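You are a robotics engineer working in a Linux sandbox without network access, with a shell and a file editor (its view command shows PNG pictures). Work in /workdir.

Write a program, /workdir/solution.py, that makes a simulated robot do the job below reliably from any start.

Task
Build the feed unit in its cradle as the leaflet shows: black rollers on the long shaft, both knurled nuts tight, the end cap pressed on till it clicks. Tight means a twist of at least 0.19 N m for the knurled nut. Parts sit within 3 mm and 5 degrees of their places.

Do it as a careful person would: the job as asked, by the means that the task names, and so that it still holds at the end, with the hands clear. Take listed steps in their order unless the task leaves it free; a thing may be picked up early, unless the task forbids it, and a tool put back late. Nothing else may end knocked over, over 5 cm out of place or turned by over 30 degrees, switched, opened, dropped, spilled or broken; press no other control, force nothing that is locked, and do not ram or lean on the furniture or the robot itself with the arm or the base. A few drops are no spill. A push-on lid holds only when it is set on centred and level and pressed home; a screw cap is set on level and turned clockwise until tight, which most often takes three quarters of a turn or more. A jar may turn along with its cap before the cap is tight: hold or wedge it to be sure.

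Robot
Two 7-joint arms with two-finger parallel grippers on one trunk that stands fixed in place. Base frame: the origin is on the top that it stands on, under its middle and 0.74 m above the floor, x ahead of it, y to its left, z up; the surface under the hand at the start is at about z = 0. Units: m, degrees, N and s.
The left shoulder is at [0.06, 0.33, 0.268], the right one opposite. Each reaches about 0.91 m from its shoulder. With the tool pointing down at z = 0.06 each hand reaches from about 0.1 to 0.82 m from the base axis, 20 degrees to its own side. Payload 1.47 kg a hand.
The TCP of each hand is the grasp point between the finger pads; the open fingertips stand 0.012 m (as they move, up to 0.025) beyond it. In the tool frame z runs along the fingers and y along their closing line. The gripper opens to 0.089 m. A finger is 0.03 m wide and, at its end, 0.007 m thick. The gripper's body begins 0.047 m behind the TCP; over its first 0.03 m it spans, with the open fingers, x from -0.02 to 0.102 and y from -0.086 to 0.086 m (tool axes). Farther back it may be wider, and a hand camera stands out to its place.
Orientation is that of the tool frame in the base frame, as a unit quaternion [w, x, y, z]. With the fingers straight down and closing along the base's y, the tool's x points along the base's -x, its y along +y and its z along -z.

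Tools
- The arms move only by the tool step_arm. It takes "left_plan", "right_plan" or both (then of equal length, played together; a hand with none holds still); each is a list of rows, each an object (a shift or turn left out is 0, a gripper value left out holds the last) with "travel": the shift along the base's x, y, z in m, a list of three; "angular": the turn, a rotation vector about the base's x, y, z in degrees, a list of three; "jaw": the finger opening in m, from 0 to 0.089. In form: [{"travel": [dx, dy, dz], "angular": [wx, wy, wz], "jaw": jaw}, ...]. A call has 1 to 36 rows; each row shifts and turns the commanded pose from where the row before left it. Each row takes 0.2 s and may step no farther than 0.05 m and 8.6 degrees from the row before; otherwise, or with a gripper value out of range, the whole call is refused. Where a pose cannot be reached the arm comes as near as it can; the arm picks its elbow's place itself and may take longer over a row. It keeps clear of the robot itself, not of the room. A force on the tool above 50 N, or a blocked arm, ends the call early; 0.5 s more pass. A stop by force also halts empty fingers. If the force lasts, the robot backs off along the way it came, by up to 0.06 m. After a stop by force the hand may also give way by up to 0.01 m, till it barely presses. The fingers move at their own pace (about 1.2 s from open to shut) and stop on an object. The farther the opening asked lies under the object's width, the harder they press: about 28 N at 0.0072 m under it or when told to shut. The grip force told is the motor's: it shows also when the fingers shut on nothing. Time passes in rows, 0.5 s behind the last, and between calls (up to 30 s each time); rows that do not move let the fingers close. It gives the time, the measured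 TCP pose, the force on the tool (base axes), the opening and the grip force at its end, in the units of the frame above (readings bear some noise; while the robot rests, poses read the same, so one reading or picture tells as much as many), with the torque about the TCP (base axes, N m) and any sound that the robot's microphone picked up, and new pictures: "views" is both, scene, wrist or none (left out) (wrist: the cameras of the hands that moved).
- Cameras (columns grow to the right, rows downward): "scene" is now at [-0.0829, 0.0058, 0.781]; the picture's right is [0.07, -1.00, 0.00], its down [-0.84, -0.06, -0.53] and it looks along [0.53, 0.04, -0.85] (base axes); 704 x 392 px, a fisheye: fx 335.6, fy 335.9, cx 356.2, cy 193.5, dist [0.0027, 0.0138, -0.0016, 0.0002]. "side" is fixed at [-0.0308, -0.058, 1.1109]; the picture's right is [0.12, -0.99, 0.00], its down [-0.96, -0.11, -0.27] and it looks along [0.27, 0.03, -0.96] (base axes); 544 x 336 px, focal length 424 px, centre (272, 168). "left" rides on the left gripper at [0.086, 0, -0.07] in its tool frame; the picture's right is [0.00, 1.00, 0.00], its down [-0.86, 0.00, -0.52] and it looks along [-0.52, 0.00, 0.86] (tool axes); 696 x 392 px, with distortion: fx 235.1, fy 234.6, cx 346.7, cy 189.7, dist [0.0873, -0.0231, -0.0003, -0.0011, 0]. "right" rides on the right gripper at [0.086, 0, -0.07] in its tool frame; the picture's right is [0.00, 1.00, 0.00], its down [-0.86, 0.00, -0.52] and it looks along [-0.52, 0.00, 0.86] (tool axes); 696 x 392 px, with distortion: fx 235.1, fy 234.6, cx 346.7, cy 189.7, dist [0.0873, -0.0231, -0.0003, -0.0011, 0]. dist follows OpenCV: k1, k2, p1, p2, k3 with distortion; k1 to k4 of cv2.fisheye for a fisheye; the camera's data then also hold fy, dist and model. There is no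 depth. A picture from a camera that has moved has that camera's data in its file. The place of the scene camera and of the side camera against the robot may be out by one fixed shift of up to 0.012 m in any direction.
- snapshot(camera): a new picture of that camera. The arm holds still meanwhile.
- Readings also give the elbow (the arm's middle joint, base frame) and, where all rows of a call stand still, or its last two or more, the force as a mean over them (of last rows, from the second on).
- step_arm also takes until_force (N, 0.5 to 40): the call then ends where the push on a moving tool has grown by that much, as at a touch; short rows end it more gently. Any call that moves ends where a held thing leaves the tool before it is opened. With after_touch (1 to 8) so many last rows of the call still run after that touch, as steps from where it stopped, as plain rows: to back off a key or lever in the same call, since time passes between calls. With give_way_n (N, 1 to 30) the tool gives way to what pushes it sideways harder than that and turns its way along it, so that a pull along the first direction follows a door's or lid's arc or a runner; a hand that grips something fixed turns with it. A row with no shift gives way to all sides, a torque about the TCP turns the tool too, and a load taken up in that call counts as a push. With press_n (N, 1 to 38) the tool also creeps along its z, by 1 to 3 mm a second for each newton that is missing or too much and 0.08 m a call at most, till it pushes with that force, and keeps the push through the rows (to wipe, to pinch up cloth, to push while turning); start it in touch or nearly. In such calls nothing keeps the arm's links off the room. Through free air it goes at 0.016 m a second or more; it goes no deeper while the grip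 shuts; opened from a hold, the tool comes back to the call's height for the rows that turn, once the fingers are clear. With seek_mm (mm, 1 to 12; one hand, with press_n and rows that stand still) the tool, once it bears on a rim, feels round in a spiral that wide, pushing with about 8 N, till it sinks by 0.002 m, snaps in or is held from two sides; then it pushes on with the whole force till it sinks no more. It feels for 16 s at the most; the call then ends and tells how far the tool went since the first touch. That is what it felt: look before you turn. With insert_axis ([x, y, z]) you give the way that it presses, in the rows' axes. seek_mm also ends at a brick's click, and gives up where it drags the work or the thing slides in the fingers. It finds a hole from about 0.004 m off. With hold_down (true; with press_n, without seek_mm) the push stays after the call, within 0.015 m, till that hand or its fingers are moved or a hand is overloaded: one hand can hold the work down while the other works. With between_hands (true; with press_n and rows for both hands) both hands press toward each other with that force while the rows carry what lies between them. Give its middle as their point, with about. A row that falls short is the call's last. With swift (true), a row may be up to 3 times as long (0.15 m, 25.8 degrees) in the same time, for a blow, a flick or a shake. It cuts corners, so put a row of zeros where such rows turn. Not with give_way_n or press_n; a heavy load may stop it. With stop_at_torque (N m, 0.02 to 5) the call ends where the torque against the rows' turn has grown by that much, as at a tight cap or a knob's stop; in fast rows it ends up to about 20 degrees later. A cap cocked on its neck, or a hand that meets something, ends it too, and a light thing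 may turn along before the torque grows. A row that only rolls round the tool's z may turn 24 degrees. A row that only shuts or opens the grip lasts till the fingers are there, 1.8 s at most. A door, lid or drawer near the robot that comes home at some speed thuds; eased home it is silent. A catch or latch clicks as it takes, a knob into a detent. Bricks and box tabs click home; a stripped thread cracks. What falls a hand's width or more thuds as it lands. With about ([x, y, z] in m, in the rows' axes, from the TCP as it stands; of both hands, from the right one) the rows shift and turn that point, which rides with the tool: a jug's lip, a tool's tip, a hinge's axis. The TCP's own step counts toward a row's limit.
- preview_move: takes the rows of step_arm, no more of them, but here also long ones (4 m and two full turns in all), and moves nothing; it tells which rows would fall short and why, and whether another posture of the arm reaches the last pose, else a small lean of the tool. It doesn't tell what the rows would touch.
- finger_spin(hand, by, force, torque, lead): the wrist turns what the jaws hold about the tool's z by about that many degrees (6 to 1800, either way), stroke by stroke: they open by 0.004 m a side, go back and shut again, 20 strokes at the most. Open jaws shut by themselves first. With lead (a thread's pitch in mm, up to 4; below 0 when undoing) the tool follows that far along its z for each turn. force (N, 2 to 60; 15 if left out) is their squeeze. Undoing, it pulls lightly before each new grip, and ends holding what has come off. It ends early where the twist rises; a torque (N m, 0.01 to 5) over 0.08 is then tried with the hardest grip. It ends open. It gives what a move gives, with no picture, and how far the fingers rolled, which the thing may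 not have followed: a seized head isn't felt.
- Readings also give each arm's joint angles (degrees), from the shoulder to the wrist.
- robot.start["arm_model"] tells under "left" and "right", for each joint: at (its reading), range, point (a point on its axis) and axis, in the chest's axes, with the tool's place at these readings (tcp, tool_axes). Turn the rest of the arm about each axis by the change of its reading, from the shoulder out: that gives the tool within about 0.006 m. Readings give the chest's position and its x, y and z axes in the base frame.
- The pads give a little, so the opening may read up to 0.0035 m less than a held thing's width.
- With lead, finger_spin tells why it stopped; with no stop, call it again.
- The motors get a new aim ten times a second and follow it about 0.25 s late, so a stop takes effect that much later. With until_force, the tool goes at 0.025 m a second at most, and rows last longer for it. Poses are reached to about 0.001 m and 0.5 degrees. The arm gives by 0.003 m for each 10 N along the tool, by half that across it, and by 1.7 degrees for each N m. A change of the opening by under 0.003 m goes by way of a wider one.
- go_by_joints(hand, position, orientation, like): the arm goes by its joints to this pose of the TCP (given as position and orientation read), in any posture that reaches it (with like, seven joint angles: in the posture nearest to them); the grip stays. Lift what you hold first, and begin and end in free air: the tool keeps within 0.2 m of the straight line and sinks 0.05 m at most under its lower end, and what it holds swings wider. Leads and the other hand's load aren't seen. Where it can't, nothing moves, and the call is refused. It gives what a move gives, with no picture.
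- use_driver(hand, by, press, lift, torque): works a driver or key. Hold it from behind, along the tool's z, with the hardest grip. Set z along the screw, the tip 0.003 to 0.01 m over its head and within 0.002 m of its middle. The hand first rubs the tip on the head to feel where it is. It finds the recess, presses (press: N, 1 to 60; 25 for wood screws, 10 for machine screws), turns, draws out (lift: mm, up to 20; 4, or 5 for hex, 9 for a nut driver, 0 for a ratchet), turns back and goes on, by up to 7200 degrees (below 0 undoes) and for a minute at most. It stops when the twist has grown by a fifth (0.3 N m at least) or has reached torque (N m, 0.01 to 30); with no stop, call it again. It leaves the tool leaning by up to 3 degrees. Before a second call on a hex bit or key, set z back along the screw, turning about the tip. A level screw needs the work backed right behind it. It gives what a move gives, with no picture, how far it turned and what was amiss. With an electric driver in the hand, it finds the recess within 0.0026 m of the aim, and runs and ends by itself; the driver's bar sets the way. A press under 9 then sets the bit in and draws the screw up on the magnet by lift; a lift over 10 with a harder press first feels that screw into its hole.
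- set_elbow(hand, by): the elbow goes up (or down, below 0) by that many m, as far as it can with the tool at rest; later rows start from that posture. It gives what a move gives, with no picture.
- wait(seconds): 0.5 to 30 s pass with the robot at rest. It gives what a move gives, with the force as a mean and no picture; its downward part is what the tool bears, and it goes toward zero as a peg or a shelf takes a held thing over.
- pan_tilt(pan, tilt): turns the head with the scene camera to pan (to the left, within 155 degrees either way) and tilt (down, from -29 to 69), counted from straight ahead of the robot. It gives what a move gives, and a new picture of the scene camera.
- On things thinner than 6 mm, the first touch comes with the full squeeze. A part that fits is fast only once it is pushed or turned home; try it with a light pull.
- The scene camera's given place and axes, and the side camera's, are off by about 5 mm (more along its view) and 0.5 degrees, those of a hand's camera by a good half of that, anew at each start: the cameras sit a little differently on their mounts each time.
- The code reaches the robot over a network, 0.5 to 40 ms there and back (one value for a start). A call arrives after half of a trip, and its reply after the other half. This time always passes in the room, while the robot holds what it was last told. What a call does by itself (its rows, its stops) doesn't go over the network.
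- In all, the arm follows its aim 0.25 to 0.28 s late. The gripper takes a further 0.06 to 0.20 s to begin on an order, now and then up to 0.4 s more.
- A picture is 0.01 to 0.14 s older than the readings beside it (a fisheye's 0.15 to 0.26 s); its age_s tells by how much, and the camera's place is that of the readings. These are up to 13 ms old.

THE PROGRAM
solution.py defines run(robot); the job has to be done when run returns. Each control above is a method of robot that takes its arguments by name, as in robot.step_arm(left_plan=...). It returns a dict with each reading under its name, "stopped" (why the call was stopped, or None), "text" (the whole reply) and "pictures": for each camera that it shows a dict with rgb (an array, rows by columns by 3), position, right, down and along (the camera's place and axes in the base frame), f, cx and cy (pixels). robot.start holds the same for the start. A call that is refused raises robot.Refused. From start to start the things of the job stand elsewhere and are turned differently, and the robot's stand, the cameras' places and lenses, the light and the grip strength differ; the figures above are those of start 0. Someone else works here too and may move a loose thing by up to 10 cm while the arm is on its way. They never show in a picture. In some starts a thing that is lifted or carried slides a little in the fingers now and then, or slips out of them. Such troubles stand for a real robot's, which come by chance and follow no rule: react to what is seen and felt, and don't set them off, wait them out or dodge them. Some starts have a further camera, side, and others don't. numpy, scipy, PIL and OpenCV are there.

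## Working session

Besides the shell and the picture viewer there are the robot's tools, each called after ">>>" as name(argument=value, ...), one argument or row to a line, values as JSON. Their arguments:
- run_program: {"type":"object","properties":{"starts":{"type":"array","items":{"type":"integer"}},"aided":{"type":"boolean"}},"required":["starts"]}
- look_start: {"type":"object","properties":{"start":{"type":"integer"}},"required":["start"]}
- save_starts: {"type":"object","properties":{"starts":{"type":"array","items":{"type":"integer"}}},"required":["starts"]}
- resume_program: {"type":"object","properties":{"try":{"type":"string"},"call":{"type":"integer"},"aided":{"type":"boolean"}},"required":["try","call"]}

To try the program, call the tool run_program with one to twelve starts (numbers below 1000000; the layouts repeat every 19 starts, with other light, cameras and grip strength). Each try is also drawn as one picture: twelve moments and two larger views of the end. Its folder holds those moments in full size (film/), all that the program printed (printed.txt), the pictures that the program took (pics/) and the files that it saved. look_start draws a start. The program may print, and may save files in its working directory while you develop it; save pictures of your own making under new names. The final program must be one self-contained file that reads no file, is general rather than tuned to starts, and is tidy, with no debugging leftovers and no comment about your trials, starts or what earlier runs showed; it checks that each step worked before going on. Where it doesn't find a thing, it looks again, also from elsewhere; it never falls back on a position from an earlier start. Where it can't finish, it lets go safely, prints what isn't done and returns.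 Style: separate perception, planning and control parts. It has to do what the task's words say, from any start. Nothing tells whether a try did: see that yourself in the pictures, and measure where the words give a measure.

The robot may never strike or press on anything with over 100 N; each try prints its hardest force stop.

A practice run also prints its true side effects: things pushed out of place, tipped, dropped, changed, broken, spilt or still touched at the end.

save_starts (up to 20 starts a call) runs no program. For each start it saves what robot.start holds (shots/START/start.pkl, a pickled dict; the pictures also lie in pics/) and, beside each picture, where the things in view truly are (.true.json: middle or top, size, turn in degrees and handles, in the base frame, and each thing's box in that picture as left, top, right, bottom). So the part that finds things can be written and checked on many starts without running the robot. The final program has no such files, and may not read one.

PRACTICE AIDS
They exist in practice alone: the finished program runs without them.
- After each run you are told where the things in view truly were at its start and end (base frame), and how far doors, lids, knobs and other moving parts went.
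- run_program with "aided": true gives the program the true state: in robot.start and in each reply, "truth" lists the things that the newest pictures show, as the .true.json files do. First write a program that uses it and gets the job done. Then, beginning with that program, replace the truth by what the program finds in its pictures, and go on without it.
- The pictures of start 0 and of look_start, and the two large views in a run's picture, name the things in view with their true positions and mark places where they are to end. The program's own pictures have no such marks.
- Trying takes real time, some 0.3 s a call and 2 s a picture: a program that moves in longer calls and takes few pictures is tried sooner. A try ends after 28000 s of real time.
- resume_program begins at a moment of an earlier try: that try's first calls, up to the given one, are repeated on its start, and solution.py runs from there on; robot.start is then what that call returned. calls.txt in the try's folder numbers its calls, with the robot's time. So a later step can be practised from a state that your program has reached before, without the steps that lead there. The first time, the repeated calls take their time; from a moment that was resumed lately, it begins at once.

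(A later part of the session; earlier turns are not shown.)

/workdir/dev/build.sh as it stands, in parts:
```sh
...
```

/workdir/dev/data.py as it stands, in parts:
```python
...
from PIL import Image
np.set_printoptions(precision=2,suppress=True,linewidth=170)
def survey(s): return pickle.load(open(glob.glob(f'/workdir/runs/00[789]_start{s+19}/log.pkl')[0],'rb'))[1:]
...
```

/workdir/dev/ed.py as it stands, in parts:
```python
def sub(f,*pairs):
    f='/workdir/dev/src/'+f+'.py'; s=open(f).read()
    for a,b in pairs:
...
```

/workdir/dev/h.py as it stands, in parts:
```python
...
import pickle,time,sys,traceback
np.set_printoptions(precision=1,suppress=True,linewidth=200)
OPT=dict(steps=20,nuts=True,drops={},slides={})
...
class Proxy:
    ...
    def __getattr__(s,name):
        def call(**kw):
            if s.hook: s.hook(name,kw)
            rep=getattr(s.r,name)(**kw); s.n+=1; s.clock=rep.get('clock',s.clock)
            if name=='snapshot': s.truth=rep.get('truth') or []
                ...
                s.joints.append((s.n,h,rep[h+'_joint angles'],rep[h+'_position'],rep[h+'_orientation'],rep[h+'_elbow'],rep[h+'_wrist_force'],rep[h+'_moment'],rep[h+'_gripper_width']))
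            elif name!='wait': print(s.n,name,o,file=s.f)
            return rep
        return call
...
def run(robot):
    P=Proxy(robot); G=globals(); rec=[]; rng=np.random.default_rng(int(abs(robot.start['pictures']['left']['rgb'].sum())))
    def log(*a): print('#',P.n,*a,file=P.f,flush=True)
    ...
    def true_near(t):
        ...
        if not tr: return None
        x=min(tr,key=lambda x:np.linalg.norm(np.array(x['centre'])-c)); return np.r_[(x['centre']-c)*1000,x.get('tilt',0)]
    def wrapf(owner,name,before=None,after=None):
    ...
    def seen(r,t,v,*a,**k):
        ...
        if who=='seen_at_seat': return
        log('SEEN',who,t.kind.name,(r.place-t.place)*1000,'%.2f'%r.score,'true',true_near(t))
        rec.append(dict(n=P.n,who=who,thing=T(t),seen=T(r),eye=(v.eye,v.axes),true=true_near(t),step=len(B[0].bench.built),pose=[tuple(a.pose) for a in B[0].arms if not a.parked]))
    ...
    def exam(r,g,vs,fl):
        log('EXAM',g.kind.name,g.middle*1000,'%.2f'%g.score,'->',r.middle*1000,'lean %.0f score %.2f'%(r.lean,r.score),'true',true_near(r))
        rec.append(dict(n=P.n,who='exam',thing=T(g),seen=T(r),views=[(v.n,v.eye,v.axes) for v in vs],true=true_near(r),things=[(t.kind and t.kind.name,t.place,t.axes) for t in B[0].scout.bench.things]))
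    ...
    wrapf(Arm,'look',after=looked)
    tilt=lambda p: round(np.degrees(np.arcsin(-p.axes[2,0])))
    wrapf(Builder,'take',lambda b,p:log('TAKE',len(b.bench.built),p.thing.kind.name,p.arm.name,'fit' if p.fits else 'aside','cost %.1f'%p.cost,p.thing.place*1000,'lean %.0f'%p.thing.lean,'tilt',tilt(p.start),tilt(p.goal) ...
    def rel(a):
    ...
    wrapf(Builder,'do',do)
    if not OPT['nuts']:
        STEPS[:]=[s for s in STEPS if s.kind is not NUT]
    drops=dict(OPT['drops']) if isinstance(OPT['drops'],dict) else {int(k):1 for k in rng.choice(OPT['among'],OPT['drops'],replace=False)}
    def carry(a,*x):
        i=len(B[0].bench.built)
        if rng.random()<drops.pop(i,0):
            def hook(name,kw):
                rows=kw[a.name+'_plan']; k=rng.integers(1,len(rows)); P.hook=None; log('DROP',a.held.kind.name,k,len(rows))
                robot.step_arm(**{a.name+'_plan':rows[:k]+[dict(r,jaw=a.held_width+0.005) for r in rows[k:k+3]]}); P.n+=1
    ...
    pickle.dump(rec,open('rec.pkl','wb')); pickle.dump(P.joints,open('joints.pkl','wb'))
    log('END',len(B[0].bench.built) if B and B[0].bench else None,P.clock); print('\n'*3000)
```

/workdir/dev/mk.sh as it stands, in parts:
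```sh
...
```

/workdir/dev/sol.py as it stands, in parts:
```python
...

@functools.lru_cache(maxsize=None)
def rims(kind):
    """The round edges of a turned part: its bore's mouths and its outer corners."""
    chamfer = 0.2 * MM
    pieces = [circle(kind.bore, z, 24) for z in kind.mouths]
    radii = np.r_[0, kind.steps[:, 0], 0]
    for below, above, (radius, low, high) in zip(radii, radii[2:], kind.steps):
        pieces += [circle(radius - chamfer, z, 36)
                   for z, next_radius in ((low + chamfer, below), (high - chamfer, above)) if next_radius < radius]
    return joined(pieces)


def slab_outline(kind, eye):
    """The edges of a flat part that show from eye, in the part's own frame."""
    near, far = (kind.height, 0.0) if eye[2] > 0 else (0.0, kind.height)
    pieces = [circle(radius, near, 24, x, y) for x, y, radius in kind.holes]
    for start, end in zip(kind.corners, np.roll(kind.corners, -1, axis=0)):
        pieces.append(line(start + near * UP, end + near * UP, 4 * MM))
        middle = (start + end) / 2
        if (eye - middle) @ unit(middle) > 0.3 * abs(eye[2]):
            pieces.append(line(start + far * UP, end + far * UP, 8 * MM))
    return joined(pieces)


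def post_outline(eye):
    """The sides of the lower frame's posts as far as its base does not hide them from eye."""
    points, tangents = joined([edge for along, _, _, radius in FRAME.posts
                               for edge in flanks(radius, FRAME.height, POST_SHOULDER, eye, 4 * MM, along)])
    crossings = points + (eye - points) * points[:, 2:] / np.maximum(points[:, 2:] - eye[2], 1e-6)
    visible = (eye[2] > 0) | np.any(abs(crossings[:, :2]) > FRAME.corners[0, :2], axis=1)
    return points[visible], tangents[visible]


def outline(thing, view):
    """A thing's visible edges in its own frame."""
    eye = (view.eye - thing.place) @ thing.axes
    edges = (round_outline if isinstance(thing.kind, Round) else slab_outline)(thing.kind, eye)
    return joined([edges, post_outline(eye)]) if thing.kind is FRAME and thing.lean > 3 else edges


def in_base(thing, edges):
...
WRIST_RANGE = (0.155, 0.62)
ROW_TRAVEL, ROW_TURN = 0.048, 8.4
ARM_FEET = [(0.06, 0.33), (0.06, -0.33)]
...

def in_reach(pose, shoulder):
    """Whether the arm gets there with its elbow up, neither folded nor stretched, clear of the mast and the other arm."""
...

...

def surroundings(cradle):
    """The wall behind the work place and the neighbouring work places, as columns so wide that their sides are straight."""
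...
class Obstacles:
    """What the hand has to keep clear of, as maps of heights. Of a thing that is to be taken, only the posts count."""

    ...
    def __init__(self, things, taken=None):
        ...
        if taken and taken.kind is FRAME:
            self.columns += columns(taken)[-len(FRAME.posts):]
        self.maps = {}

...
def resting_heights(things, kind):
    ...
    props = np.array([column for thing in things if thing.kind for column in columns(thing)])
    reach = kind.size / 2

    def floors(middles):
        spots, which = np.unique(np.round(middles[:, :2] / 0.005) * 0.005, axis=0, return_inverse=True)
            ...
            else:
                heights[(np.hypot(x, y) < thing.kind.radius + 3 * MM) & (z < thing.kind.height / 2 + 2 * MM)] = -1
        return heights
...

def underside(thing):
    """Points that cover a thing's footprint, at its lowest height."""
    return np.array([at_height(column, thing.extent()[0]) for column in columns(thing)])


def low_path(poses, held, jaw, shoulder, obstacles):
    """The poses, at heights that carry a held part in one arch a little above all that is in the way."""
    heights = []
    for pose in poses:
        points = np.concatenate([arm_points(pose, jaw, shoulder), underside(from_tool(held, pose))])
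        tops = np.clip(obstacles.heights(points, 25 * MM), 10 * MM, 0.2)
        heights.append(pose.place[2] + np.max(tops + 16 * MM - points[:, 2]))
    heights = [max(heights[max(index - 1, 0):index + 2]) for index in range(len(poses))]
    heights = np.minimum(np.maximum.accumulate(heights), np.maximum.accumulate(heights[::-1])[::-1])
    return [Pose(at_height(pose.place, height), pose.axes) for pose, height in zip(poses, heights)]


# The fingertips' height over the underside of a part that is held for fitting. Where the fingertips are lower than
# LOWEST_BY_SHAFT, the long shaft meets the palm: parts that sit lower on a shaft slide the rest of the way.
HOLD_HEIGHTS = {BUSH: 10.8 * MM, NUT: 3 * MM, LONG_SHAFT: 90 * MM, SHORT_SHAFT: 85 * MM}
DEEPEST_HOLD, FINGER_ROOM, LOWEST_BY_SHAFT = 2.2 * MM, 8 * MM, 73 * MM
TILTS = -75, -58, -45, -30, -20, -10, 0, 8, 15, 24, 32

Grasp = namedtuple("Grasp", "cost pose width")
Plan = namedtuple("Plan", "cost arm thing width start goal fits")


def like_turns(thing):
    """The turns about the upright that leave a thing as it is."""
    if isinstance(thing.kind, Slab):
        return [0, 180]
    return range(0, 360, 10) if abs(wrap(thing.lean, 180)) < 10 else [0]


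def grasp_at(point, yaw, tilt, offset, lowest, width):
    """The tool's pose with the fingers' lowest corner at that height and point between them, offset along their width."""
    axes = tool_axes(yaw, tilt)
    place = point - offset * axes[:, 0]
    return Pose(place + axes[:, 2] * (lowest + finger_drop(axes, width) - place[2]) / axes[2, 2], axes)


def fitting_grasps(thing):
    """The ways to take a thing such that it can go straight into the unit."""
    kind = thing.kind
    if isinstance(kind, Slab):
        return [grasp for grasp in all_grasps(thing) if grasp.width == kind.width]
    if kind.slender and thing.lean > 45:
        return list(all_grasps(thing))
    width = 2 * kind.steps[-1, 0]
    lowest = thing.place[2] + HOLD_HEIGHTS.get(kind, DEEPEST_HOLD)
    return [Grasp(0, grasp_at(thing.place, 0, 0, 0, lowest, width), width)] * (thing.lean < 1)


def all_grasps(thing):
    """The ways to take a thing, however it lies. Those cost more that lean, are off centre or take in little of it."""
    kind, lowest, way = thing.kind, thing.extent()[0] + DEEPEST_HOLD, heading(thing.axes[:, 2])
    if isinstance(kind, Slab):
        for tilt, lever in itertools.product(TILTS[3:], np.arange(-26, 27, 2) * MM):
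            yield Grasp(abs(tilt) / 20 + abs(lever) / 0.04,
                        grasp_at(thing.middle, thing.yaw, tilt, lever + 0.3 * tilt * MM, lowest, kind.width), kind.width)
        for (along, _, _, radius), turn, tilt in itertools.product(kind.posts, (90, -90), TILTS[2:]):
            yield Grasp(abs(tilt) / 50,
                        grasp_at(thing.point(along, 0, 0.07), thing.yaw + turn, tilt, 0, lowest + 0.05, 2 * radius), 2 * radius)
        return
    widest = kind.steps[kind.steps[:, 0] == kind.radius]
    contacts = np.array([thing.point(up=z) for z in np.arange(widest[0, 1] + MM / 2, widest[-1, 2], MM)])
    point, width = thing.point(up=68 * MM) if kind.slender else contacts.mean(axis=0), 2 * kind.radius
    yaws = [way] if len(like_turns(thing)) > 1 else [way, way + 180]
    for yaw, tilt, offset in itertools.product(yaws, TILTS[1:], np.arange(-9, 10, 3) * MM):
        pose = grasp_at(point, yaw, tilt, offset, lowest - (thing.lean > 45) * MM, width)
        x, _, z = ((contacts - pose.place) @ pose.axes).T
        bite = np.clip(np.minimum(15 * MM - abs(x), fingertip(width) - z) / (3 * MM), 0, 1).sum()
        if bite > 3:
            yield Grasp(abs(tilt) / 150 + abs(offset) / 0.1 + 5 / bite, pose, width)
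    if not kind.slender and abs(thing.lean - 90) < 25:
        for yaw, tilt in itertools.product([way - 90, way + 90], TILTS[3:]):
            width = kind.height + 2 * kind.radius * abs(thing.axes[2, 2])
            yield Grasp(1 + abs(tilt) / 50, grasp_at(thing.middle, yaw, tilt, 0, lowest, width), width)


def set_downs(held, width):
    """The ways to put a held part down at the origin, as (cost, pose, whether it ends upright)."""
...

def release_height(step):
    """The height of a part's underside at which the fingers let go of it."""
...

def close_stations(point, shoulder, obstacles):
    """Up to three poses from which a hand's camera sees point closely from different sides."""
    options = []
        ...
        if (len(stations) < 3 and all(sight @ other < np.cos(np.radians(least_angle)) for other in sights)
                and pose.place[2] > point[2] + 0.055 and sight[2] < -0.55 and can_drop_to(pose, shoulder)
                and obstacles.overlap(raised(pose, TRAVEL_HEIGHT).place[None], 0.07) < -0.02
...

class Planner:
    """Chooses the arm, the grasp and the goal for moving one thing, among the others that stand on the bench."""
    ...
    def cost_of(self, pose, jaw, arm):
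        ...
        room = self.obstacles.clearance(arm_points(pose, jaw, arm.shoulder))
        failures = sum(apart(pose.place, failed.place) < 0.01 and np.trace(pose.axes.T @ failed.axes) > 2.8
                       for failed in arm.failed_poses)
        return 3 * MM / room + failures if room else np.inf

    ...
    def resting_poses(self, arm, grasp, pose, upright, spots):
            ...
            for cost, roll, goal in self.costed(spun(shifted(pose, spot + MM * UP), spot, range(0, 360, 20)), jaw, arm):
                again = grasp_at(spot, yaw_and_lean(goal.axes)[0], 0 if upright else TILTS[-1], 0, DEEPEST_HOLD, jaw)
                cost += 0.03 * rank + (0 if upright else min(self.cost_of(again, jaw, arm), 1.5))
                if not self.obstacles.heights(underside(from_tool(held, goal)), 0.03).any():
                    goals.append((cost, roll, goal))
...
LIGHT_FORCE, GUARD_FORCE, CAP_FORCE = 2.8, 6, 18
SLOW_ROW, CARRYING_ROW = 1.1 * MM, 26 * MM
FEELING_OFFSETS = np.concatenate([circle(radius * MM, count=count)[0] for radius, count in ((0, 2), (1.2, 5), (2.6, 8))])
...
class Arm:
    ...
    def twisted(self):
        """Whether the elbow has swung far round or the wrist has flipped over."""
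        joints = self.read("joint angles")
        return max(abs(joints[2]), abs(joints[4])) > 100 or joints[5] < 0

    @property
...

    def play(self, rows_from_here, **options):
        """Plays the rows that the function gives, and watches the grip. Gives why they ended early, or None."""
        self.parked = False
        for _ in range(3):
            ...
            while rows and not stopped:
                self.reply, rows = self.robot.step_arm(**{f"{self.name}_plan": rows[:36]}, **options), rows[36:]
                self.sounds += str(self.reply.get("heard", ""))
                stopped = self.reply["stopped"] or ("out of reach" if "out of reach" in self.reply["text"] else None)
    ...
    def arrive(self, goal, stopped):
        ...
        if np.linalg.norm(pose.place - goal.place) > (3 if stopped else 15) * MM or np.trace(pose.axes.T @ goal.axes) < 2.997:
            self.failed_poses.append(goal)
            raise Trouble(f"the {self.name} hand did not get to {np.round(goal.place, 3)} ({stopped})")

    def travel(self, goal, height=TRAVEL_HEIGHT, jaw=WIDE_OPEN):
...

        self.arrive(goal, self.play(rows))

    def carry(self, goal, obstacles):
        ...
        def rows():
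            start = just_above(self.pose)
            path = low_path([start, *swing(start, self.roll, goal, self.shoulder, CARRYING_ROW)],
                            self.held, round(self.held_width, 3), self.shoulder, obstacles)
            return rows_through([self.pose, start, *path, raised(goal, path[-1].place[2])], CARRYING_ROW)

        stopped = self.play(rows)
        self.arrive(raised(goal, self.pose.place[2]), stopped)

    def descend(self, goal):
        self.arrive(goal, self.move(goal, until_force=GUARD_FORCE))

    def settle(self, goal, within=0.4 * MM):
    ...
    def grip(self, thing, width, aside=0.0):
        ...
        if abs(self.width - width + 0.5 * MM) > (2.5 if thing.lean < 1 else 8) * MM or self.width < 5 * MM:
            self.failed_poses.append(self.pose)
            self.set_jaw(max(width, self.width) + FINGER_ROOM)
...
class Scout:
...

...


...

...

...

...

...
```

View /workdir/pics/m.png

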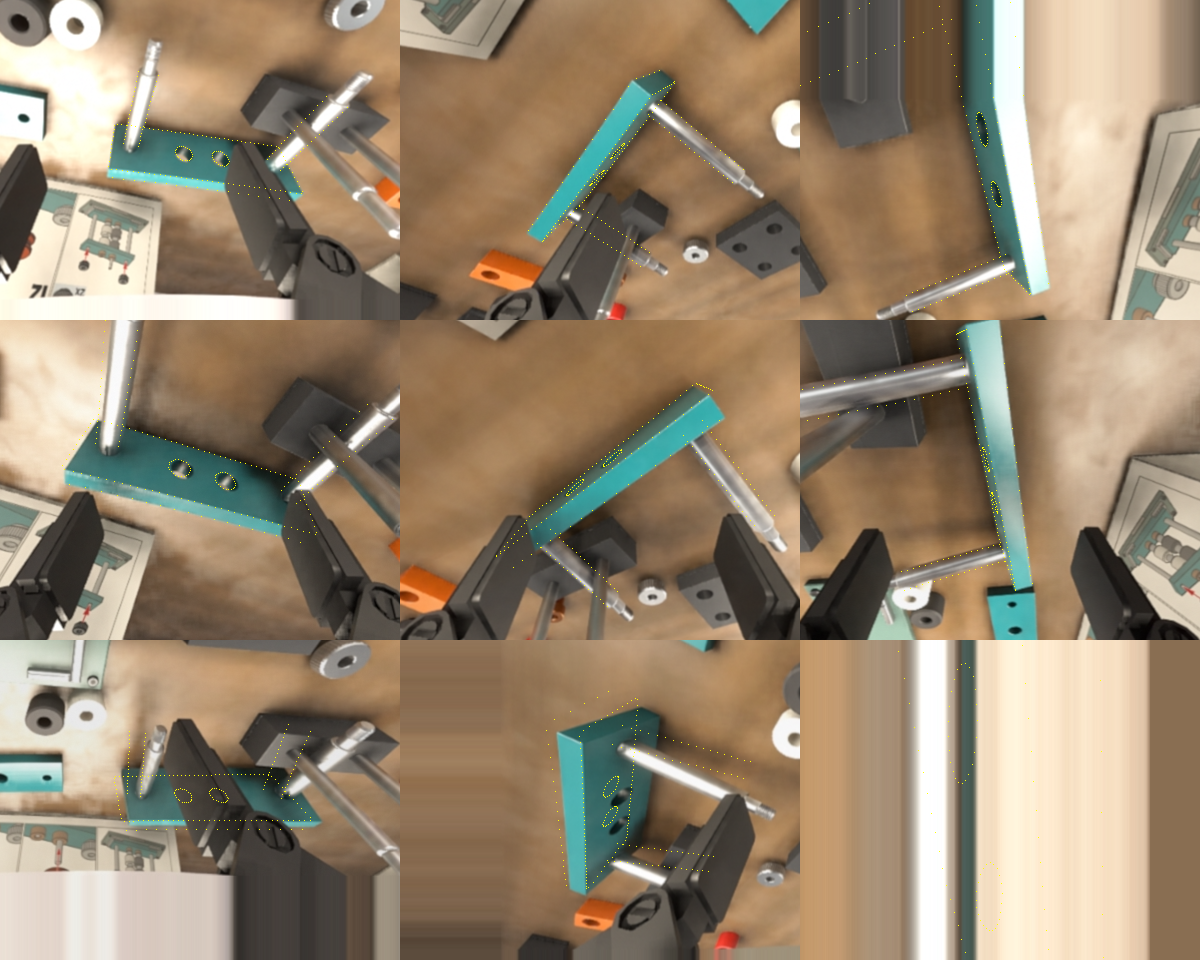

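```bash
cd /workdir/dev; cat > /tmp/e2.py <<'E'
import sys; sys.path.insert(0,'/workdir/dev')
from ed import *
cut('c_plan','@functools.lru_cache(maxsize=None)\ndef hand_points','def surroundings','''@functools.lru_cache(maxsize=None)
def hand_points(jaw):
    """Points on the fingers, knuckles, body and camera, in the tool frame."""
    def box(*spans):
        grid = np.stack(np.meshgrid(*(np.linspace(a, b, 2 + int((b - a) / 7)) for a, b in spans)), -1).reshape(-1, 3)
        return grid[np.any(grid[..., None] == spans, axis=(1, 2))]

    half, tip = jaw / 2 / MM, fingertip(jaw) / MM
    finger = [box((-15, 15), (half, half + 7), (tip - 20, tip)), box((-15, 15), (half, half + 12), (tip - 44, tip - 20)),
              box((-13, 13), (half, half + 28), (-42, tip - 44)), box((-10, 10), (half, min(0.85 * half + 54, 86)), (-60, -33))]
    body = [box((-20, 27), (-52, 52), (-75, -42)), box((-38, 38), (-52, 52), (-140, -75)),
            box((-46, 46), (-46, 46), (-210, -140)), box((72, 108), (-14, 14), (-100, -62)),
            box((42, 72), (-8, 8), (-105, -93)), box((-56, -32), (-15, 15), (-115, -78))]
    return np.concatenate(body + finger + [points * [1, -1, 1] for points in finger]) * MM


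def arm_points(pose, jaw, shoulder):
    """Points on the hand and under the wrist, in the base frame."""
    return np.concatenate([pose.place + hand_points(round(jaw, 4)) @ pose.axes.T]
                          + [joint + circle(0.05, -0.045, 24)[0] for joint in flange_and_wrist(pose, shoulder)])


def columns(thing):
    """A thing as upright columns that stand on the bench: rows of x, y, top and radius."""
    def rod(radius, low, high, along=0.0, across=0.0):
        return [(*(thing.point(along, across, z) + lying * radius * UP), radius)
                for z in np.linspace(high, low, 1 + (thing.lean > 1) + int(lying * (high - low) / radius))]

    kind, lying = thing.kind, np.hypot(*thing.axes[:2, 2])
    if kind is None:
        return [(*thing.point(LEAFLET_LEAN * z + 0.01, across, z + 0.005), 0.012)
                for z in np.linspace(0, LEAFLET_HEIGHT, 18)
                for across in np.linspace(-1, 1, 30) * (LEAFLET_WIDTH / 2 - 0.008)]
    if isinstance(kind, Round):
        insets = np.minimum(0.6 * lying * kind.steps[:, 0], np.ptp(kind.steps[:, 1:], axis=1) / 2)
        rods = kind.steps + np.outer(insets, [0, 1, -1])
    else:
        ticks = (np.linspace(-half, half, 2 + int(half / (3.3 * MM))) for half in kind.corners[0, :2] - 5 * MM)
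        rods = ([(5 * MM, 0, kind.height, *place) for place in itertools.product(*ticks)]
                + [(radius, kind.height, top, *place) for *place, top, radius in kind.posts])
    return [column for measures in rods for column in rod(*measures)]


''')
sub('c_plan',
('''    """What the hand has to keep clear of, as maps of heights. Of a thing that is to be taken, only the posts count."""''',
 '''    """What the hand has to keep clear of, as maps of heights. Of a thing that is to be taken, only tall posts count."""'''),
('''            self.columns += columns(taken)[-len(FRAME.posts):]
''','''            self.columns += [column for column in columns(taken) if column[2] > 0.07]
'''),
('''    reach = kind.size / 2

''','''    reach, slim = kind.size / 2, min(kind.radius, kind.height / 2) - 1.5 * MM

'''),
('''(np.hypot(x, y) < thing.kind.radius + 3 * MM) & (z < thing.kind.height / 2 + 2 * MM)''','''(np.hypot(x, y) < thing.kind.radius + slim) & (z < thing.kind.height / 2 + slim)'''))
cut('c_plan','def underside','# The fingertips\' height','''def underside(thing):
    """Points that cover a thing's footprint, at its lowest height."""
    return np.array(columns(thing))[:, :3] * [1, 1, 0] + thing.extent()[0] * UP


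def low_path(poses, held, jaw, shoulder, obstacles):
    """The poses, at heights that carry a held part in one arch a little above all that is in the way."""
    heights = []
    for index, pose in enumerate(poses):
        points = np.concatenate([arm_points(pose, jaw, shoulder), underside(from_tool(held, pose))])
        tops = np.clip(obstacles.heights(points, (25 if 0 < index < len(poses) - 1 else 16) * MM), 10 * MM, 0.2)
        heights.append(pose.place[2] + np.max(tops + 16 * MM - points[:, 2]))
    heights = [max(heights[max(index - 1, 0):index + 2]) for index in range(len(poses))]
    heights = np.minimum(np.maximum.accumulate(heights), np.maximum.accumulate(heights[::-1])[::-1])
    return [Pose(at_height(pose.place, height), pose.axes) for pose, height in zip(poses, heights)]


def carrying_path(start, start_roll, goal, held, jaw, shoulder, obstacles):
    """A low path from start to goal. It leads round tall things rather than over them where a short detour will do."""
    def by_way_of(*stops):
        poses, roll = [start], start_roll
        for stop in (*stops, goal):
            poses, roll = poses + swing(poses[-1], roll, stop, shoulder, CARRYING_ROW), roll_of(stop, shoulder)
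        return low_path(poses, held, jaw, shoulder, obstacles)

    def cost(path):
        blocked = any(obstacles.overlap(arm_points(pose, jaw, shoulder), 4 * MM) > 0 or not in_reach(pose, shoulder)
                      for pose in path[1:-1])
        return max(pose.place[2] for pose in (*path, goal)) + 2 * MM * len(path) + blocked

    def stops_near(pose, other):
        aside = turn_z(heading(other.place - pose.place))
        return [[]] + [[shifted(pose, aside @ [ahead, side, 0])] for ahead in (0, 0.06) for side in (-0.07, 0.07)]

    paths = [by_way_of()]
    if cost(paths[0]) > max(start.place[2], goal.place[2]) + 0.04 + 2 * MM * len(paths[0]):
        paths += [by_way_of(*first, *last) for first in stops_near(start, goal) for last in stops_near(goal, start)]
    return min(paths, key=cost)


''')
sub('c_plan',('ROW_TRAVEL, ROW_TURN = 0.048, 8.4','ROW_TRAVEL, CARRYING_ROW, ROW_TURN = 0.048, 0.026, 8.4'))
cut('c_plan','def fitting_grasps','def release_height','''def fitting_grasps(thing):
    """The ways to take a thing such that it can go straight into the unit."""
    kind = thing.kind
    if isinstance(kind, Slab):
        return [grasp for grasp in all_grasps(thing) if grasp.width == kind.width and thing.lean < 1]
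    if kind.slender and thing.lean > 1:
        return list(all_grasps(thing))
    width = 2 * kind.steps[-1, 0]
    lowest = thing.place[2] + HOLD_HEIGHTS.get(kind, DEEPEST_HOLD)
    return [Grasp(0, grasp_at(thing.place, 0, 0, 0, lowest, width), width)] * (thing.lean < 1)


def all_grasps(thing):
    """The ways to take a thing, however it lies. Those cost more that lean, are off centre or take in little of it."""
    return (slab_grasps if isinstance(thing.kind, Slab) else round_grasps)(thing)


def slab_grasps(thing):
    kind = thing.kind
    for tilt, lever in itertools.product(TILTS[3:], np.arange(-26, 27, 2) * MM):
        place, axes = grasp_at(kind.height / 2 * UP, 0, tilt, lever + 0.3 * tilt * MM, DEEPEST_HOLD, kind.width)
        pose = Pose(thing.point(*place), thing.axes @ axes)
        lowest = pose.place[2] + np.min(hand_points(kind.width + FINGER_ROOM) @ pose.axes[2])
        if lowest > -4 * MM:
            yield Grasp(abs(tilt) / 20 + abs(lever) / 0.04, shifted(pose, max(1.5 * MM - lowest, 0) * thing.axes[:, 2]), kind.width)
    for (along, _, _, radius), turn, tilt, up in itertools.product(kind.posts, (90, -90), TILTS[1:], (0.07, 0.05, 0.035)):
        point = thing.point(along, 0, up)
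        lowest = max(point[2] - 8 * MM - 10 * MM * thing.axes[2, 2], 1.2 * MM)
        yield Grasp(abs(tilt) / 50, grasp_at(point, thing.yaw + turn, tilt, 0, lowest, 2 * radius), 2 * radius)


def round_grasps(thing):
    kind, way, width = thing.kind, heading(thing.axes[:, 2]), 2 * thing.kind.radius
    heights = np.arange(MM / 2, kind.height, MM)
    radii = kind.steps[np.searchsorted(kind.steps[:, 2], heights), 0]
    radii = np.minimum(np.maximum.accumulate(radii), np.maximum.accumulate(radii[::-1])[::-1])
    contacts, lowest = thing.place + np.outer(heights, thing.axes[:, 2]), thing.extent()[0] + DEEPEST_HOLD
    holds = [(contacts[radii == kind.radius].mean(axis=0), offset, lowest, abs(offset)) for offset in np.arange(-9, 10, 3) * MM]
    if kind.slender:
        holds = [(point, 0, max(lowest, point[2] - 7 * MM), abs(height - 70 * MM))
                 for point, height in zip(contacts[10::10], heights[10::10])]
    yaws = [way] if len(like_turns(thing)) > 1 else [way, way + 180]
    for yaw, tilt, (point, offset, bottom, lever) in itertools.product(yaws, TILTS[1:], holds):
        pose = grasp_at(point, yaw, tilt, offset, bottom - (thing.lean > 45) * MM, width)
        x, _, z = ((contacts - pose.place) @ pose.axes).T
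        depths = np.clip(np.minimum(15 * MM - abs(x), fingertip(width) - z) / (3 * MM), 0, 1)
        bite = depths[radii == (radii[depths > 0].max(initial=0) if kind.slender else kind.radius)].sum()
        if bite > (8 if kind.slender else 3):
            yield Grasp(abs(tilt) / 150 + lever / 0.1 + 5 / bite, pose, width)
    if not kind.slender and abs(thing.lean - 90) < 25:
        for yaw, tilt in itertools.product([way - 90, way + 90], TILTS[3:]):
            width = kind.height + 2 * kind.radius * abs(thing.axes[2, 2])
            yield Grasp(1 + abs(tilt) / 50, grasp_at(thing.middle, yaw, tilt, 0, lowest, width), width)


def set_downs(held, width):
    """The ways to put a held part down at the origin, as (cost, pose, whether it ends upright). A shaft is laid flat."""
    for tilt in TILTS[1:]:
        axes = tool_axes(0, tilt)
        part = from_tool(held, Pose(np.zeros(3), axes))
        lean = abs(wrap(part.lean, 180)) if part.kind.reversible else part.lean
        bottom = min(part.extent()[0], -finger_drop(axes, width))
        upright = lean < 0.65 * part.kind.tips_at and not part.kind.slender
        cost = abs(lean - 90) / 5 if part.kind.slender else lean / part.kind.tips_at if upright else 3 + max(lean, 80) / 10
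        yield cost + (part.extent()[0] - bottom) / 0.012, Pose(-at_height(part.middle, bottom), axes), upright


''')
sub('c_plan',
('def close_stations(point, shoulder, obstacles):\n    """Up to three poses from which a hand\'s camera sees point closely from different sides."""',
 'def close_stations(point, lowest, shoulder, obstacles):\n    """Up to three poses, above the height lowest, from which a hand\'s camera sees point closely from different sides."""'),
('pose.place[2] > point[2] + 0.055 and','pose.place[2] > lowest and'),
('''        failures = sum(apart(pose.place, failed.place) < 0.01 and np.trace(pose.axes.T @ failed.axes) > 2.8
                       for failed in arm.failed_poses)
        return 3 * MM / room + failures if room else np.inf''',
'''        failures = sum(np.linalg.norm(pose.place - failed.place) < 0.025 and np.trace(pose.axes.T @ failed.axes) > 2.8
                       for failed in arm.failed_poses)
        return 3 * MM / room + failures ** 3 if room else np.inf'''),
('''                again = grasp_at(spot, yaw_and_lean(goal.axes)[0], 0 if upright else TILTS[-1], 0, DEEPEST_HOLD, jaw)
                cost += 0.03 * rank + (0 if upright else min(self.cost_of(again, jaw, arm), 1.5))
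                if not self.obstacles.heights(underside(from_tool(held, goal)), 0.03).any():''',
'''                part = from_tool(held, goal)
                righting = grasp_at(spot, heading(-part.axes[:, 2]), TILTS[-2], 0, DEEPEST_HOLD, jaw)
                cost += 0.03 * rank + (0 if upright else min(1.5, *(self.cost_of(righting, jaw, other) for other in self.arms)))
                if not self.obstacles.heights(underside(part), 0.03).any():'''),
('class Planner:','''def crowds(thing, points, margin):
    """Whether a thing comes within margin of the points."""
    return any(np.any((np.hypot(points[:, 0] - x, points[:, 1] - y) < radius + margin) & (points[:, 2] < top))
               for x, y, top, radius in columns(thing))


class Planner:'''))
sub('d_act',('SLOW_ROW, CARRYING_ROW = 1.1 * MM, 26 * MM','SLOW_ROW = 1.1 * MM'),
('''        """Whether the elbow has swung far round or the wrist has flipped over."""
        joints = self.read("joint angles")
        return max(abs(joints[2]), abs(joints[4])) > 100 or joints[5] < 0
''','''        """Whether the shoulder has wound far round or the wrist has flipped over."""
        joints = self.read("joint angles")
        return abs(joints[0]) > 135 or max(abs(joints[2]), abs(joints[4])) > 100 or joints[5] < 0
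'''),
('''    def play(self, rows_from_here, **options):
        """Plays the rows that the function gives, and watches the grip. Gives why they ended early, or None."""
''','''    def play(self, rows_from_here, preview=False, **options):
        """Plays the rows that the function gives, and watches the grip. Gives why they ended early, or None."""
'''),
('''                self.reply, rows = self.robot.step_arm(**{f"{self.name}_plan": rows[:36]}, **options), rows[36:]
''','''                plan, rows = {f"{self.name}_plan": rows[:36]}, rows[36:]
                if preview and "fall short" in self.robot.preview_move(**plan)["text"]:
                    return "out of reach"
                self.reply = self.robot.step_arm(**plan, **options)
'''),
('''            self.failed_poses.append(goal)
''',''),('''            self.failed_poses.append(self.pose)
''',''),
('''        self.arrive(goal, self.play(rows))
''','''        self.arrive(goal, self.play(rows, preview=True))
        sag = elbow_sag(self.read("elbow"), self.pose, self.shoulder)
        if sag > 15 * MM:
            with contextlib.suppress(self.robot.Refused):
                self.reply = self.robot.set_elbow(hand=self.name, by=sag)
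'''),
('''            path = low_path([start, *swing(start, self.roll, goal, self.shoulder, CARRYING_ROW)],
                            self.held, round(self.held_width, 3), self.shoulder, obstacles)
''','''            path = carrying_path(start, self.roll, goal, self.held, round(self.held_width, 3), self.shoulder, obstacles)
'''),
('stopped = self.play(rows)\n','stopped = self.play(rows, preview=True)\n'),
('''        self.arrive(goal, self.move(goal, until_force=GUARD_FORCE))
''','''        """Goes to goal unless something is in the way. It takes a second touch to be sure of that."""
        self.arrive(goal, self.move(goal, until_force=GUARD_FORCE) and self.move(goal, until_force=GUARD_FORCE))
'''),
('for kind in (kind for kind in bench.lacking if isinstance(kind, Round)):','for kind in bench.lacking:'),
('''        arm, seat = plan.arm, self.bench.in_place(step)
        if arm.held:
''','''        arm, seat = plan.arm, self.bench.in_place(step)
        arm.failed_poses.append(plan.goal if arm.held else plan.start)
        if arm.held:
'''),
('''        hover = part.extent()[1] + 12 * MM + finger_drop(plan.start.axes, jaw)
''','''        hover = hover_height(part, plan.start, jaw)
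'''))
sub('c_plan',('def in_reach(','''def elbow_sag(elbow, pose, shoulder):
    """How far the elbow could rise by swinging round the line from the shoulder to the wrist."""
    axis = unit(flange_and_wrist(pose, shoulder)[1] - shoulder)
    spoke = np.cross(axis, np.cross(elbow - shoulder, axis))
    return float(np.linalg.norm(spoke) * np.hypot(*axis[:2]) - spoke[2])


def in_reach('''),
('def release_height(','''def hover_height(thing, pose, jaw):
    """The TCP's height above a grasp at which the fingertips are a little clear of the thing."""
    tips = pose.place + fingertip(jaw) * pose.axes[:, 2]
    top = max((top for *place, top, radius in columns(thing) if apart(place, tips) < radius + 22 * MM), default=0)
    return max(min(top, thing.extent()[1]) + 12 * MM + finger_drop(pose.axes, jaw), pose.place[2])


def release_height('''))
cut('d_act','    def admit(','class Builder','''    def admit(self, guess):
        """Lists a part as found if its kind is lacking. Unless it is in the holder, it has to stand a close look first."""
        bench, kind = self.bench, guess.kind
        if not bench.lacks(kind):
            return
        if kind.slender and guess.lean < 1:
            bench.loose.append(guess)
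            return
        obstacles, views = Obstacles(bench.things), []
        lowest = 0.135 if bench.lacks(FRAME) or kind is PLATE else guess.middle[2] + 0.055
        options = [(close_stations(guess.middle, lowest, arm.shoulder, obstacles), arm) for arm in self.arms]
        options.sort(key=lambda option: 0.05 * option[1].parked - sum(0.4 - pose.place[2] for pose in option[0]))
        for stations, arm in options:
            if len(views) < 3:
                views += self.look_from(arm, stations)
        if len(views) > 1:
            part = at_rest(examine(guess, views, resting_heights(bench.things, kind)))
            if part.score > 0.19:
                bench.loose.append(part)


''')
cut('d_act','    def next_plan','    def take(','''    def best_plan(self, parts, step):
        """The best plan to fit one of the parts as the step asks, or else to set one aside, or None."""
        planners = [self.planner(part) for part in parts]
        plans = ([plan for planner in planners if planner.thing.kind is step.kind for plan in planner.plans_to_fit(step)]
                 or [plan for planner in planners for plan in planner.plans_to_set_aside()])
        return min(plans, key=lambda plan: plan.cost, default=None)

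    def in_the_way(self, plan):
        """The other loose parts that the hand would hardly get past in taking the plan's part."""
        hand = arm_points(plan.start, plan.width + FINGER_ROOM, plan.arm.shoulder)
        return [part for part in self.bench.loose if part is not plan.thing and crowds(part, hand, 3.5 * MM)]

    def next_plan(self, step):
        """The plan to fit a part of the step's kind or to make one ready. Awkward parts and those in the way go first."""
        loose = self.bench.loose
        due = [part for part in loose if part.kind is step.kind]
        for parts in [[part] for part in loose if self.is_awkward(part)] + [due]:
            plan = self.best_plan(parts, step)
            if plan:
                clearing = self.best_plan(self.in_the_way(plan), step)
                return clearing if clearing and not self.in_the_way(clearing) else plan
        for margin in (0.012, 0.03):
            plan = self.best_plan([other for other in loose if any(crowds(other, underside(part), margin) for part in due)], step)
            if plan:
                return plan
        self.bench.loose = [part for part in loose if part not in due]
        raise Trouble("no hand can take it where it is" if due else "it is nowhere to be seen")

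''')
E
python /tmp/e2.py; sh build.sh; python -m pyflakes sol.py
cat > t_sim.py <<'E'
from t_plan import *
def builder(T):
    cr=[t for t in T if t.kind is CRADLE][0]
    b=Builder.__new__(Builder); b.arms=mkarms(); b.handy={}; b.bench=Bench(cr); kinds={st.kind for st in STEPS}
    b.bench.fixtures=[t for t in T if t.kind not in kinds]; b.bench.loose=[t for t in T if t.kind in kinds]
    for st in STEPS:
        seat=b.bench.in_place(st); m=[t for t in b.bench.loose if t.kind is st.kind and np.linalg.norm(t.place-seat.place)<1e-4]
        if not m: break
        b.bench.loose.remove(m[0]); b.bench.built.append(seat)
    return b
def play(b,upto=20,verbose=False):
    out=[]
    for st in STEPS[len(b.bench.built):upto]:
        for k in range(12):
            try: p=b.next_plan(st)
            except Trouble as e: out.append(f'NOPLAN {st.kind.name} {e}'); break
            for a in b.arms: a.parked=a is not p.arm
            b.bench.loose.remove(p.thing); held=in_tool(p.thing,p.start); n=from_tool(held,p.goal); s=just_above(p.start); sh=p.arm.shoulder
            g=raised(p.goal,p.goal.place[2]+(st.entry+.03-release_height(st))*p.fits); O=Obstacles(b.bench.things); t0=time.time()
            P=carrying_path(s,roll_of(s,sh),g,held,p.width,sh,O); t1=time.time()-t0; D=low_path([s,*swing(s,roll_of(s,sh),g,sh,CARRYING_ROW)],held,p.width,sh,O)
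            H=lambda P:round(1000*max(from_tool(held,q).extent()[0] for q in P))
            h=f' h{H(D)}/{len(D)}>{H(P)}/{len(P)} {t1:.0f}s' if len(P)!=len(D) or p.thing.kind in (FRAME,LONG_SHAFT,SHORT_SHAFT) else ''
            p.arm.roll=roll_of(p.goal,sh)
            if p.fits:
                if p.cost>1.6 or tilt(p.start) or h or verbose: out.append(show(p)+h+';')
                break
            if n.lean<0.65*n.kind.tips_at or n.kind.reversible and 180-n.lean<.65*n.kind.tips_at: n=Thing(n.kind,at_height(n.middle,0),turn_z(n.yaw))
            b.bench.loose.append(at_rest(n)); out.append('['+show(p)+h+']')
        b.bench.built.append(b.bench.in_place(st))
    return ' '.join(out)
if __name__=='__main__':
    for a in sys.argv[1:]:
        t0=time.time()
        if a.isdigit(): o=play(builder(world(int(a))[0]))
        else:
            d,n=a.split(':'); r=[r for r in rec(d) if r['who']=='exam' and r['n']<=int(n)][-1]
            b=builder([thing(t) for t in r['things']]+[at_rest(thing(r['seen']))]); o=play(b,len(b.bench.built)+1,True)
        print(a,'t%.0f'%(time.time()-t0),o,flush=True)
E
export OMP_NUM_THREADS=1; (python t_sim.py 0 1 2 3 4 5 6 7 8 9 > /tmp/a.txt 2>&1 &) ; python t_sim.py 022_start38:440 022_start41:519 022_start48:999 022_start44:794 022_start44:400 022_start44:341 10 11 12 2>&1; sleep 20; cat /tmp/a.txt
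```

```text
022_start38:440 t3 lon:L1.9(0>-90 x-57) h143/21>142/24 1s;
022_start41:519 t5 NOPLAN long shaft no hand can take it where it is
022_start48:999 t3 [lon:L2.4(-10>-10 x52) h34/4>34/4 0s] lon:L0.7(0>-90 x-7) h76/15>76/15 0s;
022_start44:794 t10 [spa:L1.6(0>0 x9)] [whi:L1.1(24>-58 x-6)] whi:L0.5;
022_start44:400 t5 sho:R1.6(8>-82 x-19) h155/16>155/16 1s;
022_start44:341 t8 [spa:L1.6(0>0 x-9)] sho:R1.7(8>-82 x-19) h164/29>163/32 1s;
10 t11 [bel:L1.0(0>0 x-9)] [spa:L1.3(8>8 x9)] [end:R1.5(32>32 x9)] [fla:L1.3(15>15 x1)] low:L1.1(8>8 x6) h37/10>37/10 0s; lon:L0.4 h132/15>44/17 0s; sho:L0.5 h153/15>68/18 0s;
11 t12 [end:R1.4(24>24 x9)] [knu:R1.1(8>8 x0)] [spa:L1.2(0>0 x-6)] [fla:L1.1(8>8 x1)] [spa:L1.6(0>0 x-3)] low:L1.3(0>0 x-10) h123/14>89/15 1s; fla:L0.5 h101/9>54/11 0s; lon:L0.4 h132/15>44/19 0s; sho:L0.5 h153/15>68/18 0s;
12 t12 [whi:R1.0(15>15 x0)] [bel:R1.1(8>8 x0)] [spa:R1.4(15>15 x9)] [end:R1.2(-20>-20 x-9)] low:R1.1(8>8 x6) h123/12>36/15 1s; fla:R0.5 h121/7>77/10 0s; lon:R0.4 h132/13>44/18 0s; sho:R0.5 h153/13>68/16 0s;
0 t11 [bla:R1.1(24>24 x9)] [fla:L1.2(8>8 x1)] [spa:R1.3(8>8 x9)] low:L1.4(0>0 x-12) h123/14>67/16 1s; lon:L0.4 h132/15>44/19 0s; sho:L0.5 h153/15>68/18 0s;
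1 t12 [whi:L0.8(8>8 x0)] [knu:L1.2(15>15 x10)] [fla:L1.7(15>15 x1)] [fla:L1.2(8>8 x1)] [fla:L1.3(-20>-20 x-2)] [spa:R1.6(24>24 x9)] low:R1.1(8>8 x4) h32/7>32/7 0s; fla:R0.5 h132/10>63/14 0s; lon:L0.5 h132/15>44/17 0s; sho:L0.5 h153/15>68/18 0s;
2 t11 [knu:L1.0(8>8 x0) h66/9>34/12 0s] [knu:L1.1(15>15 x10) h148/11>102/13 0s] low:L1.1(0>0 x-6) h36/10>36/10 0s; fla:L0.5 h121/6>77/9 0s; fla:L0.5 h121/7>54/11 0s; lon:L0.4 h132/15>44/17 0s; sho:L0.5 h153/15>68/18 0s;
3 t33 [bla:R0.9(8>8 x-0)] [end:R0.9(0>0 x-0)] [knu:R1.2(15>15 x7)] [spa:R1.2(8>8 x9)] [low:R2.1(-20>-20 x-22) h36/12>36/12 0s] low:R1.2(0>0 x-6) h36/14>36/14 0s; fla:R0.5 h121/7>54/11 0s; fla:R0.5 h101/11>54/12 0s; lon:R0.4 h132/16>44/19 0s; sho:R0.5 h153/15>68/16 0s;
4 t12 [whi:R0.9(8>8 x-0)] [bel:R1.3(8>8 x0) h156/10>40/14 0s] [spa:R1.3(15>15 x9)] [fla:L1.2(8>8 x1) h145/11>98/16 0s] [fla:L1.2(24>24 x2)] low:L1.1(0>0 x-6) h32/8>32/8 0s; fla:L0.5 h132/14>54/17 0s; fla:L0.5 h132/8>63/13 0s; lon:L0.4 h132/15>44/17 0s; sho:L0.5 h153/15>68/16 0s;
5 t10 [spa:R1.4(15>15 x9)] [spa:R1.6(15>15 x6)] [bla:R0.9(15>15 x-0)] [knu:R1.1(15>15 x10)] [fla:R1.2(24>24 x2)] low:R1.1(8>8 x4) h34/8>34/8 0s; fla:R0.5 h121/8>54/10 0s; lon:R0.4 h132/16>44/19 0s; sho:R0.5 h153/15>68/16 0s;
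python3.13: No module named pyflakes
```

```bash
cd /workdir/dev; python - <<'E'
s=open('h.py').read()
s=s.replace("np.arcsin(-p.axes[2,0])","np.arcsin(np.clip(-p.axes[2,0],-1,1))")
s=s.replace("""    if not OPT['nuts']:
        STEPS[:]=[s for s in STEPS if s.kind is not NUT]
""","""    only=OPT.get('only',range(20)); STEPS[:]=[STEPS[i] for i in only]
""")
s=s.replace("""        if rng.random()<drops.pop(i,0):
            def hook(name,kw):
""","""        if a.held.kind is STEPS[i].kind and rng.random()<drops.pop(only[i],0):
            def hook(name,kw):
                if name!='step_arm': return
""")
s=s.replace("""            elif name!='wait': print(s.n,name,o,file=s.f)
""","""            elif name=='preview_move':
                if 'fall short' in rep['text']: print('#',s.n,'PREVIEW',rep['text'][:200],file=s.f)
            elif name!='wait': print(s.n,name,o,file=s.f)
""")
s=s.replace("""            rep=getattr(s.r,name)(**kw); s.n+=1;""","""            try: rep=getattr(s.r,name)(**kw)
            except s.Refused as e: print('#',s.n,'REFUSED',name,str(e)[:200],file=s.f); raise
            s.n+=1;""")
s=s.replace("log('END',len(B[0].bench.built) if B and B[0].bench else None,P.clock)","log('END',len(B[0].bench.built) if B and B[0].bench else None,P.clock,'real',round(time.time()-T0),'cpu',round(time.process_time()))")
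s=s.replace("    P=Proxy(robot);","    T0=time.time(); P=Proxy(robot);")
s=s.replace("np.set_printoptions(precision=1,","np.set_printoptions(precision=2,")
s=s.replace("return np.r_[(x['centre']-c)*1000,x.get('tilt',0)]","return np.round(np.r_[(x['centre']-c)*1000,x.get('tilt',0)],1)")
s=s.replace("g.middle*1000","np.round(g.middle*1000)").replace("r.middle*1000","np.round(r.middle*1000)").replace("p.thing.place*1000","np.round(p.thing.place*1000)").replace("(r.place-t.place)*1000","np.round((r.place-t.place)*1000,1)")
open('h.py','w').write(s)
E
sed -i 's/np.arcsin(-p.axes\[2,0\])/np.arcsin(np.clip(-p.axes[2,0],-1,1))/' t_plan.py; cat /tmp/a.txt | tail -4 | cut -c1-330; sh mk.sh "only=[0,13],drops={0:1,13:1}"
```

```text
3 t33 [bla:R0.9(8>8 x-0)] [end:R0.9(0>0 x-0)] [knu:R1.2(15>15 x7)] [spa:R1.2(8>8 x9)] [low:R2.1(-20>-20 x-22) h36/12>36/12 0s] low:R1.2(0>0 x-6) h36/14>36/14 0s; fla:R0.5 h121/7>54/11 0s; fla:R0.5 h101/11>54/12 0s; lon:R0.4 h132/16>44/19 0s; sho:R0.5 h153/15>68/16 0s;
4 t12 [whi:R0.9(8>8 x-0)] [bel:R1.3(8>8 x0) h156/10>40/14 0s] [spa:R1.3(15>15 x9)] [fla:L1.2(8>8 x1) h145/11>98/16 0s] [fla:L1.2(24>24 x2)] low:L1.1(0>0 x-6) h32/8>32/8 0s; fla:L0.5 h132/14>54/17 0s; fla:L0.5 h132/8>63/13 0s; lon:L0.4 h132/15>44/17 0s; sho:L0.5 h153/15>68/16 0s;
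5 t10 [spa:R1.4(15>15 x9)] [spa:R1.6(15>15 x6)] [bla:R0.9(15>15 x-0)] [knu:R1.1(15>15 x10)] [fla:R1.2(24>24 x2)] low:R1.1(8>8 x4) h34/8>34/8 0s; fla:R0.5 h121/8>54/10 0s; lon:R0.4 h132/16>44/19 0s; sho:R0.5 h153/15>68/16 0s;
6 t12 [whi:R1.1(-20>-20 x-6)] [spa:R1.5(24>24 x9) h124/9>34/14 0s] [end:R1.4(32>32 x9)] low:R0.9(0>0 x-8) h126/11>126/11 1s; fla:R0.5 h132/15>77/19 0s; lon:R0.4 h132/14>44/18 0s; sho:R0.5 h153/13>68/17 0s;
```

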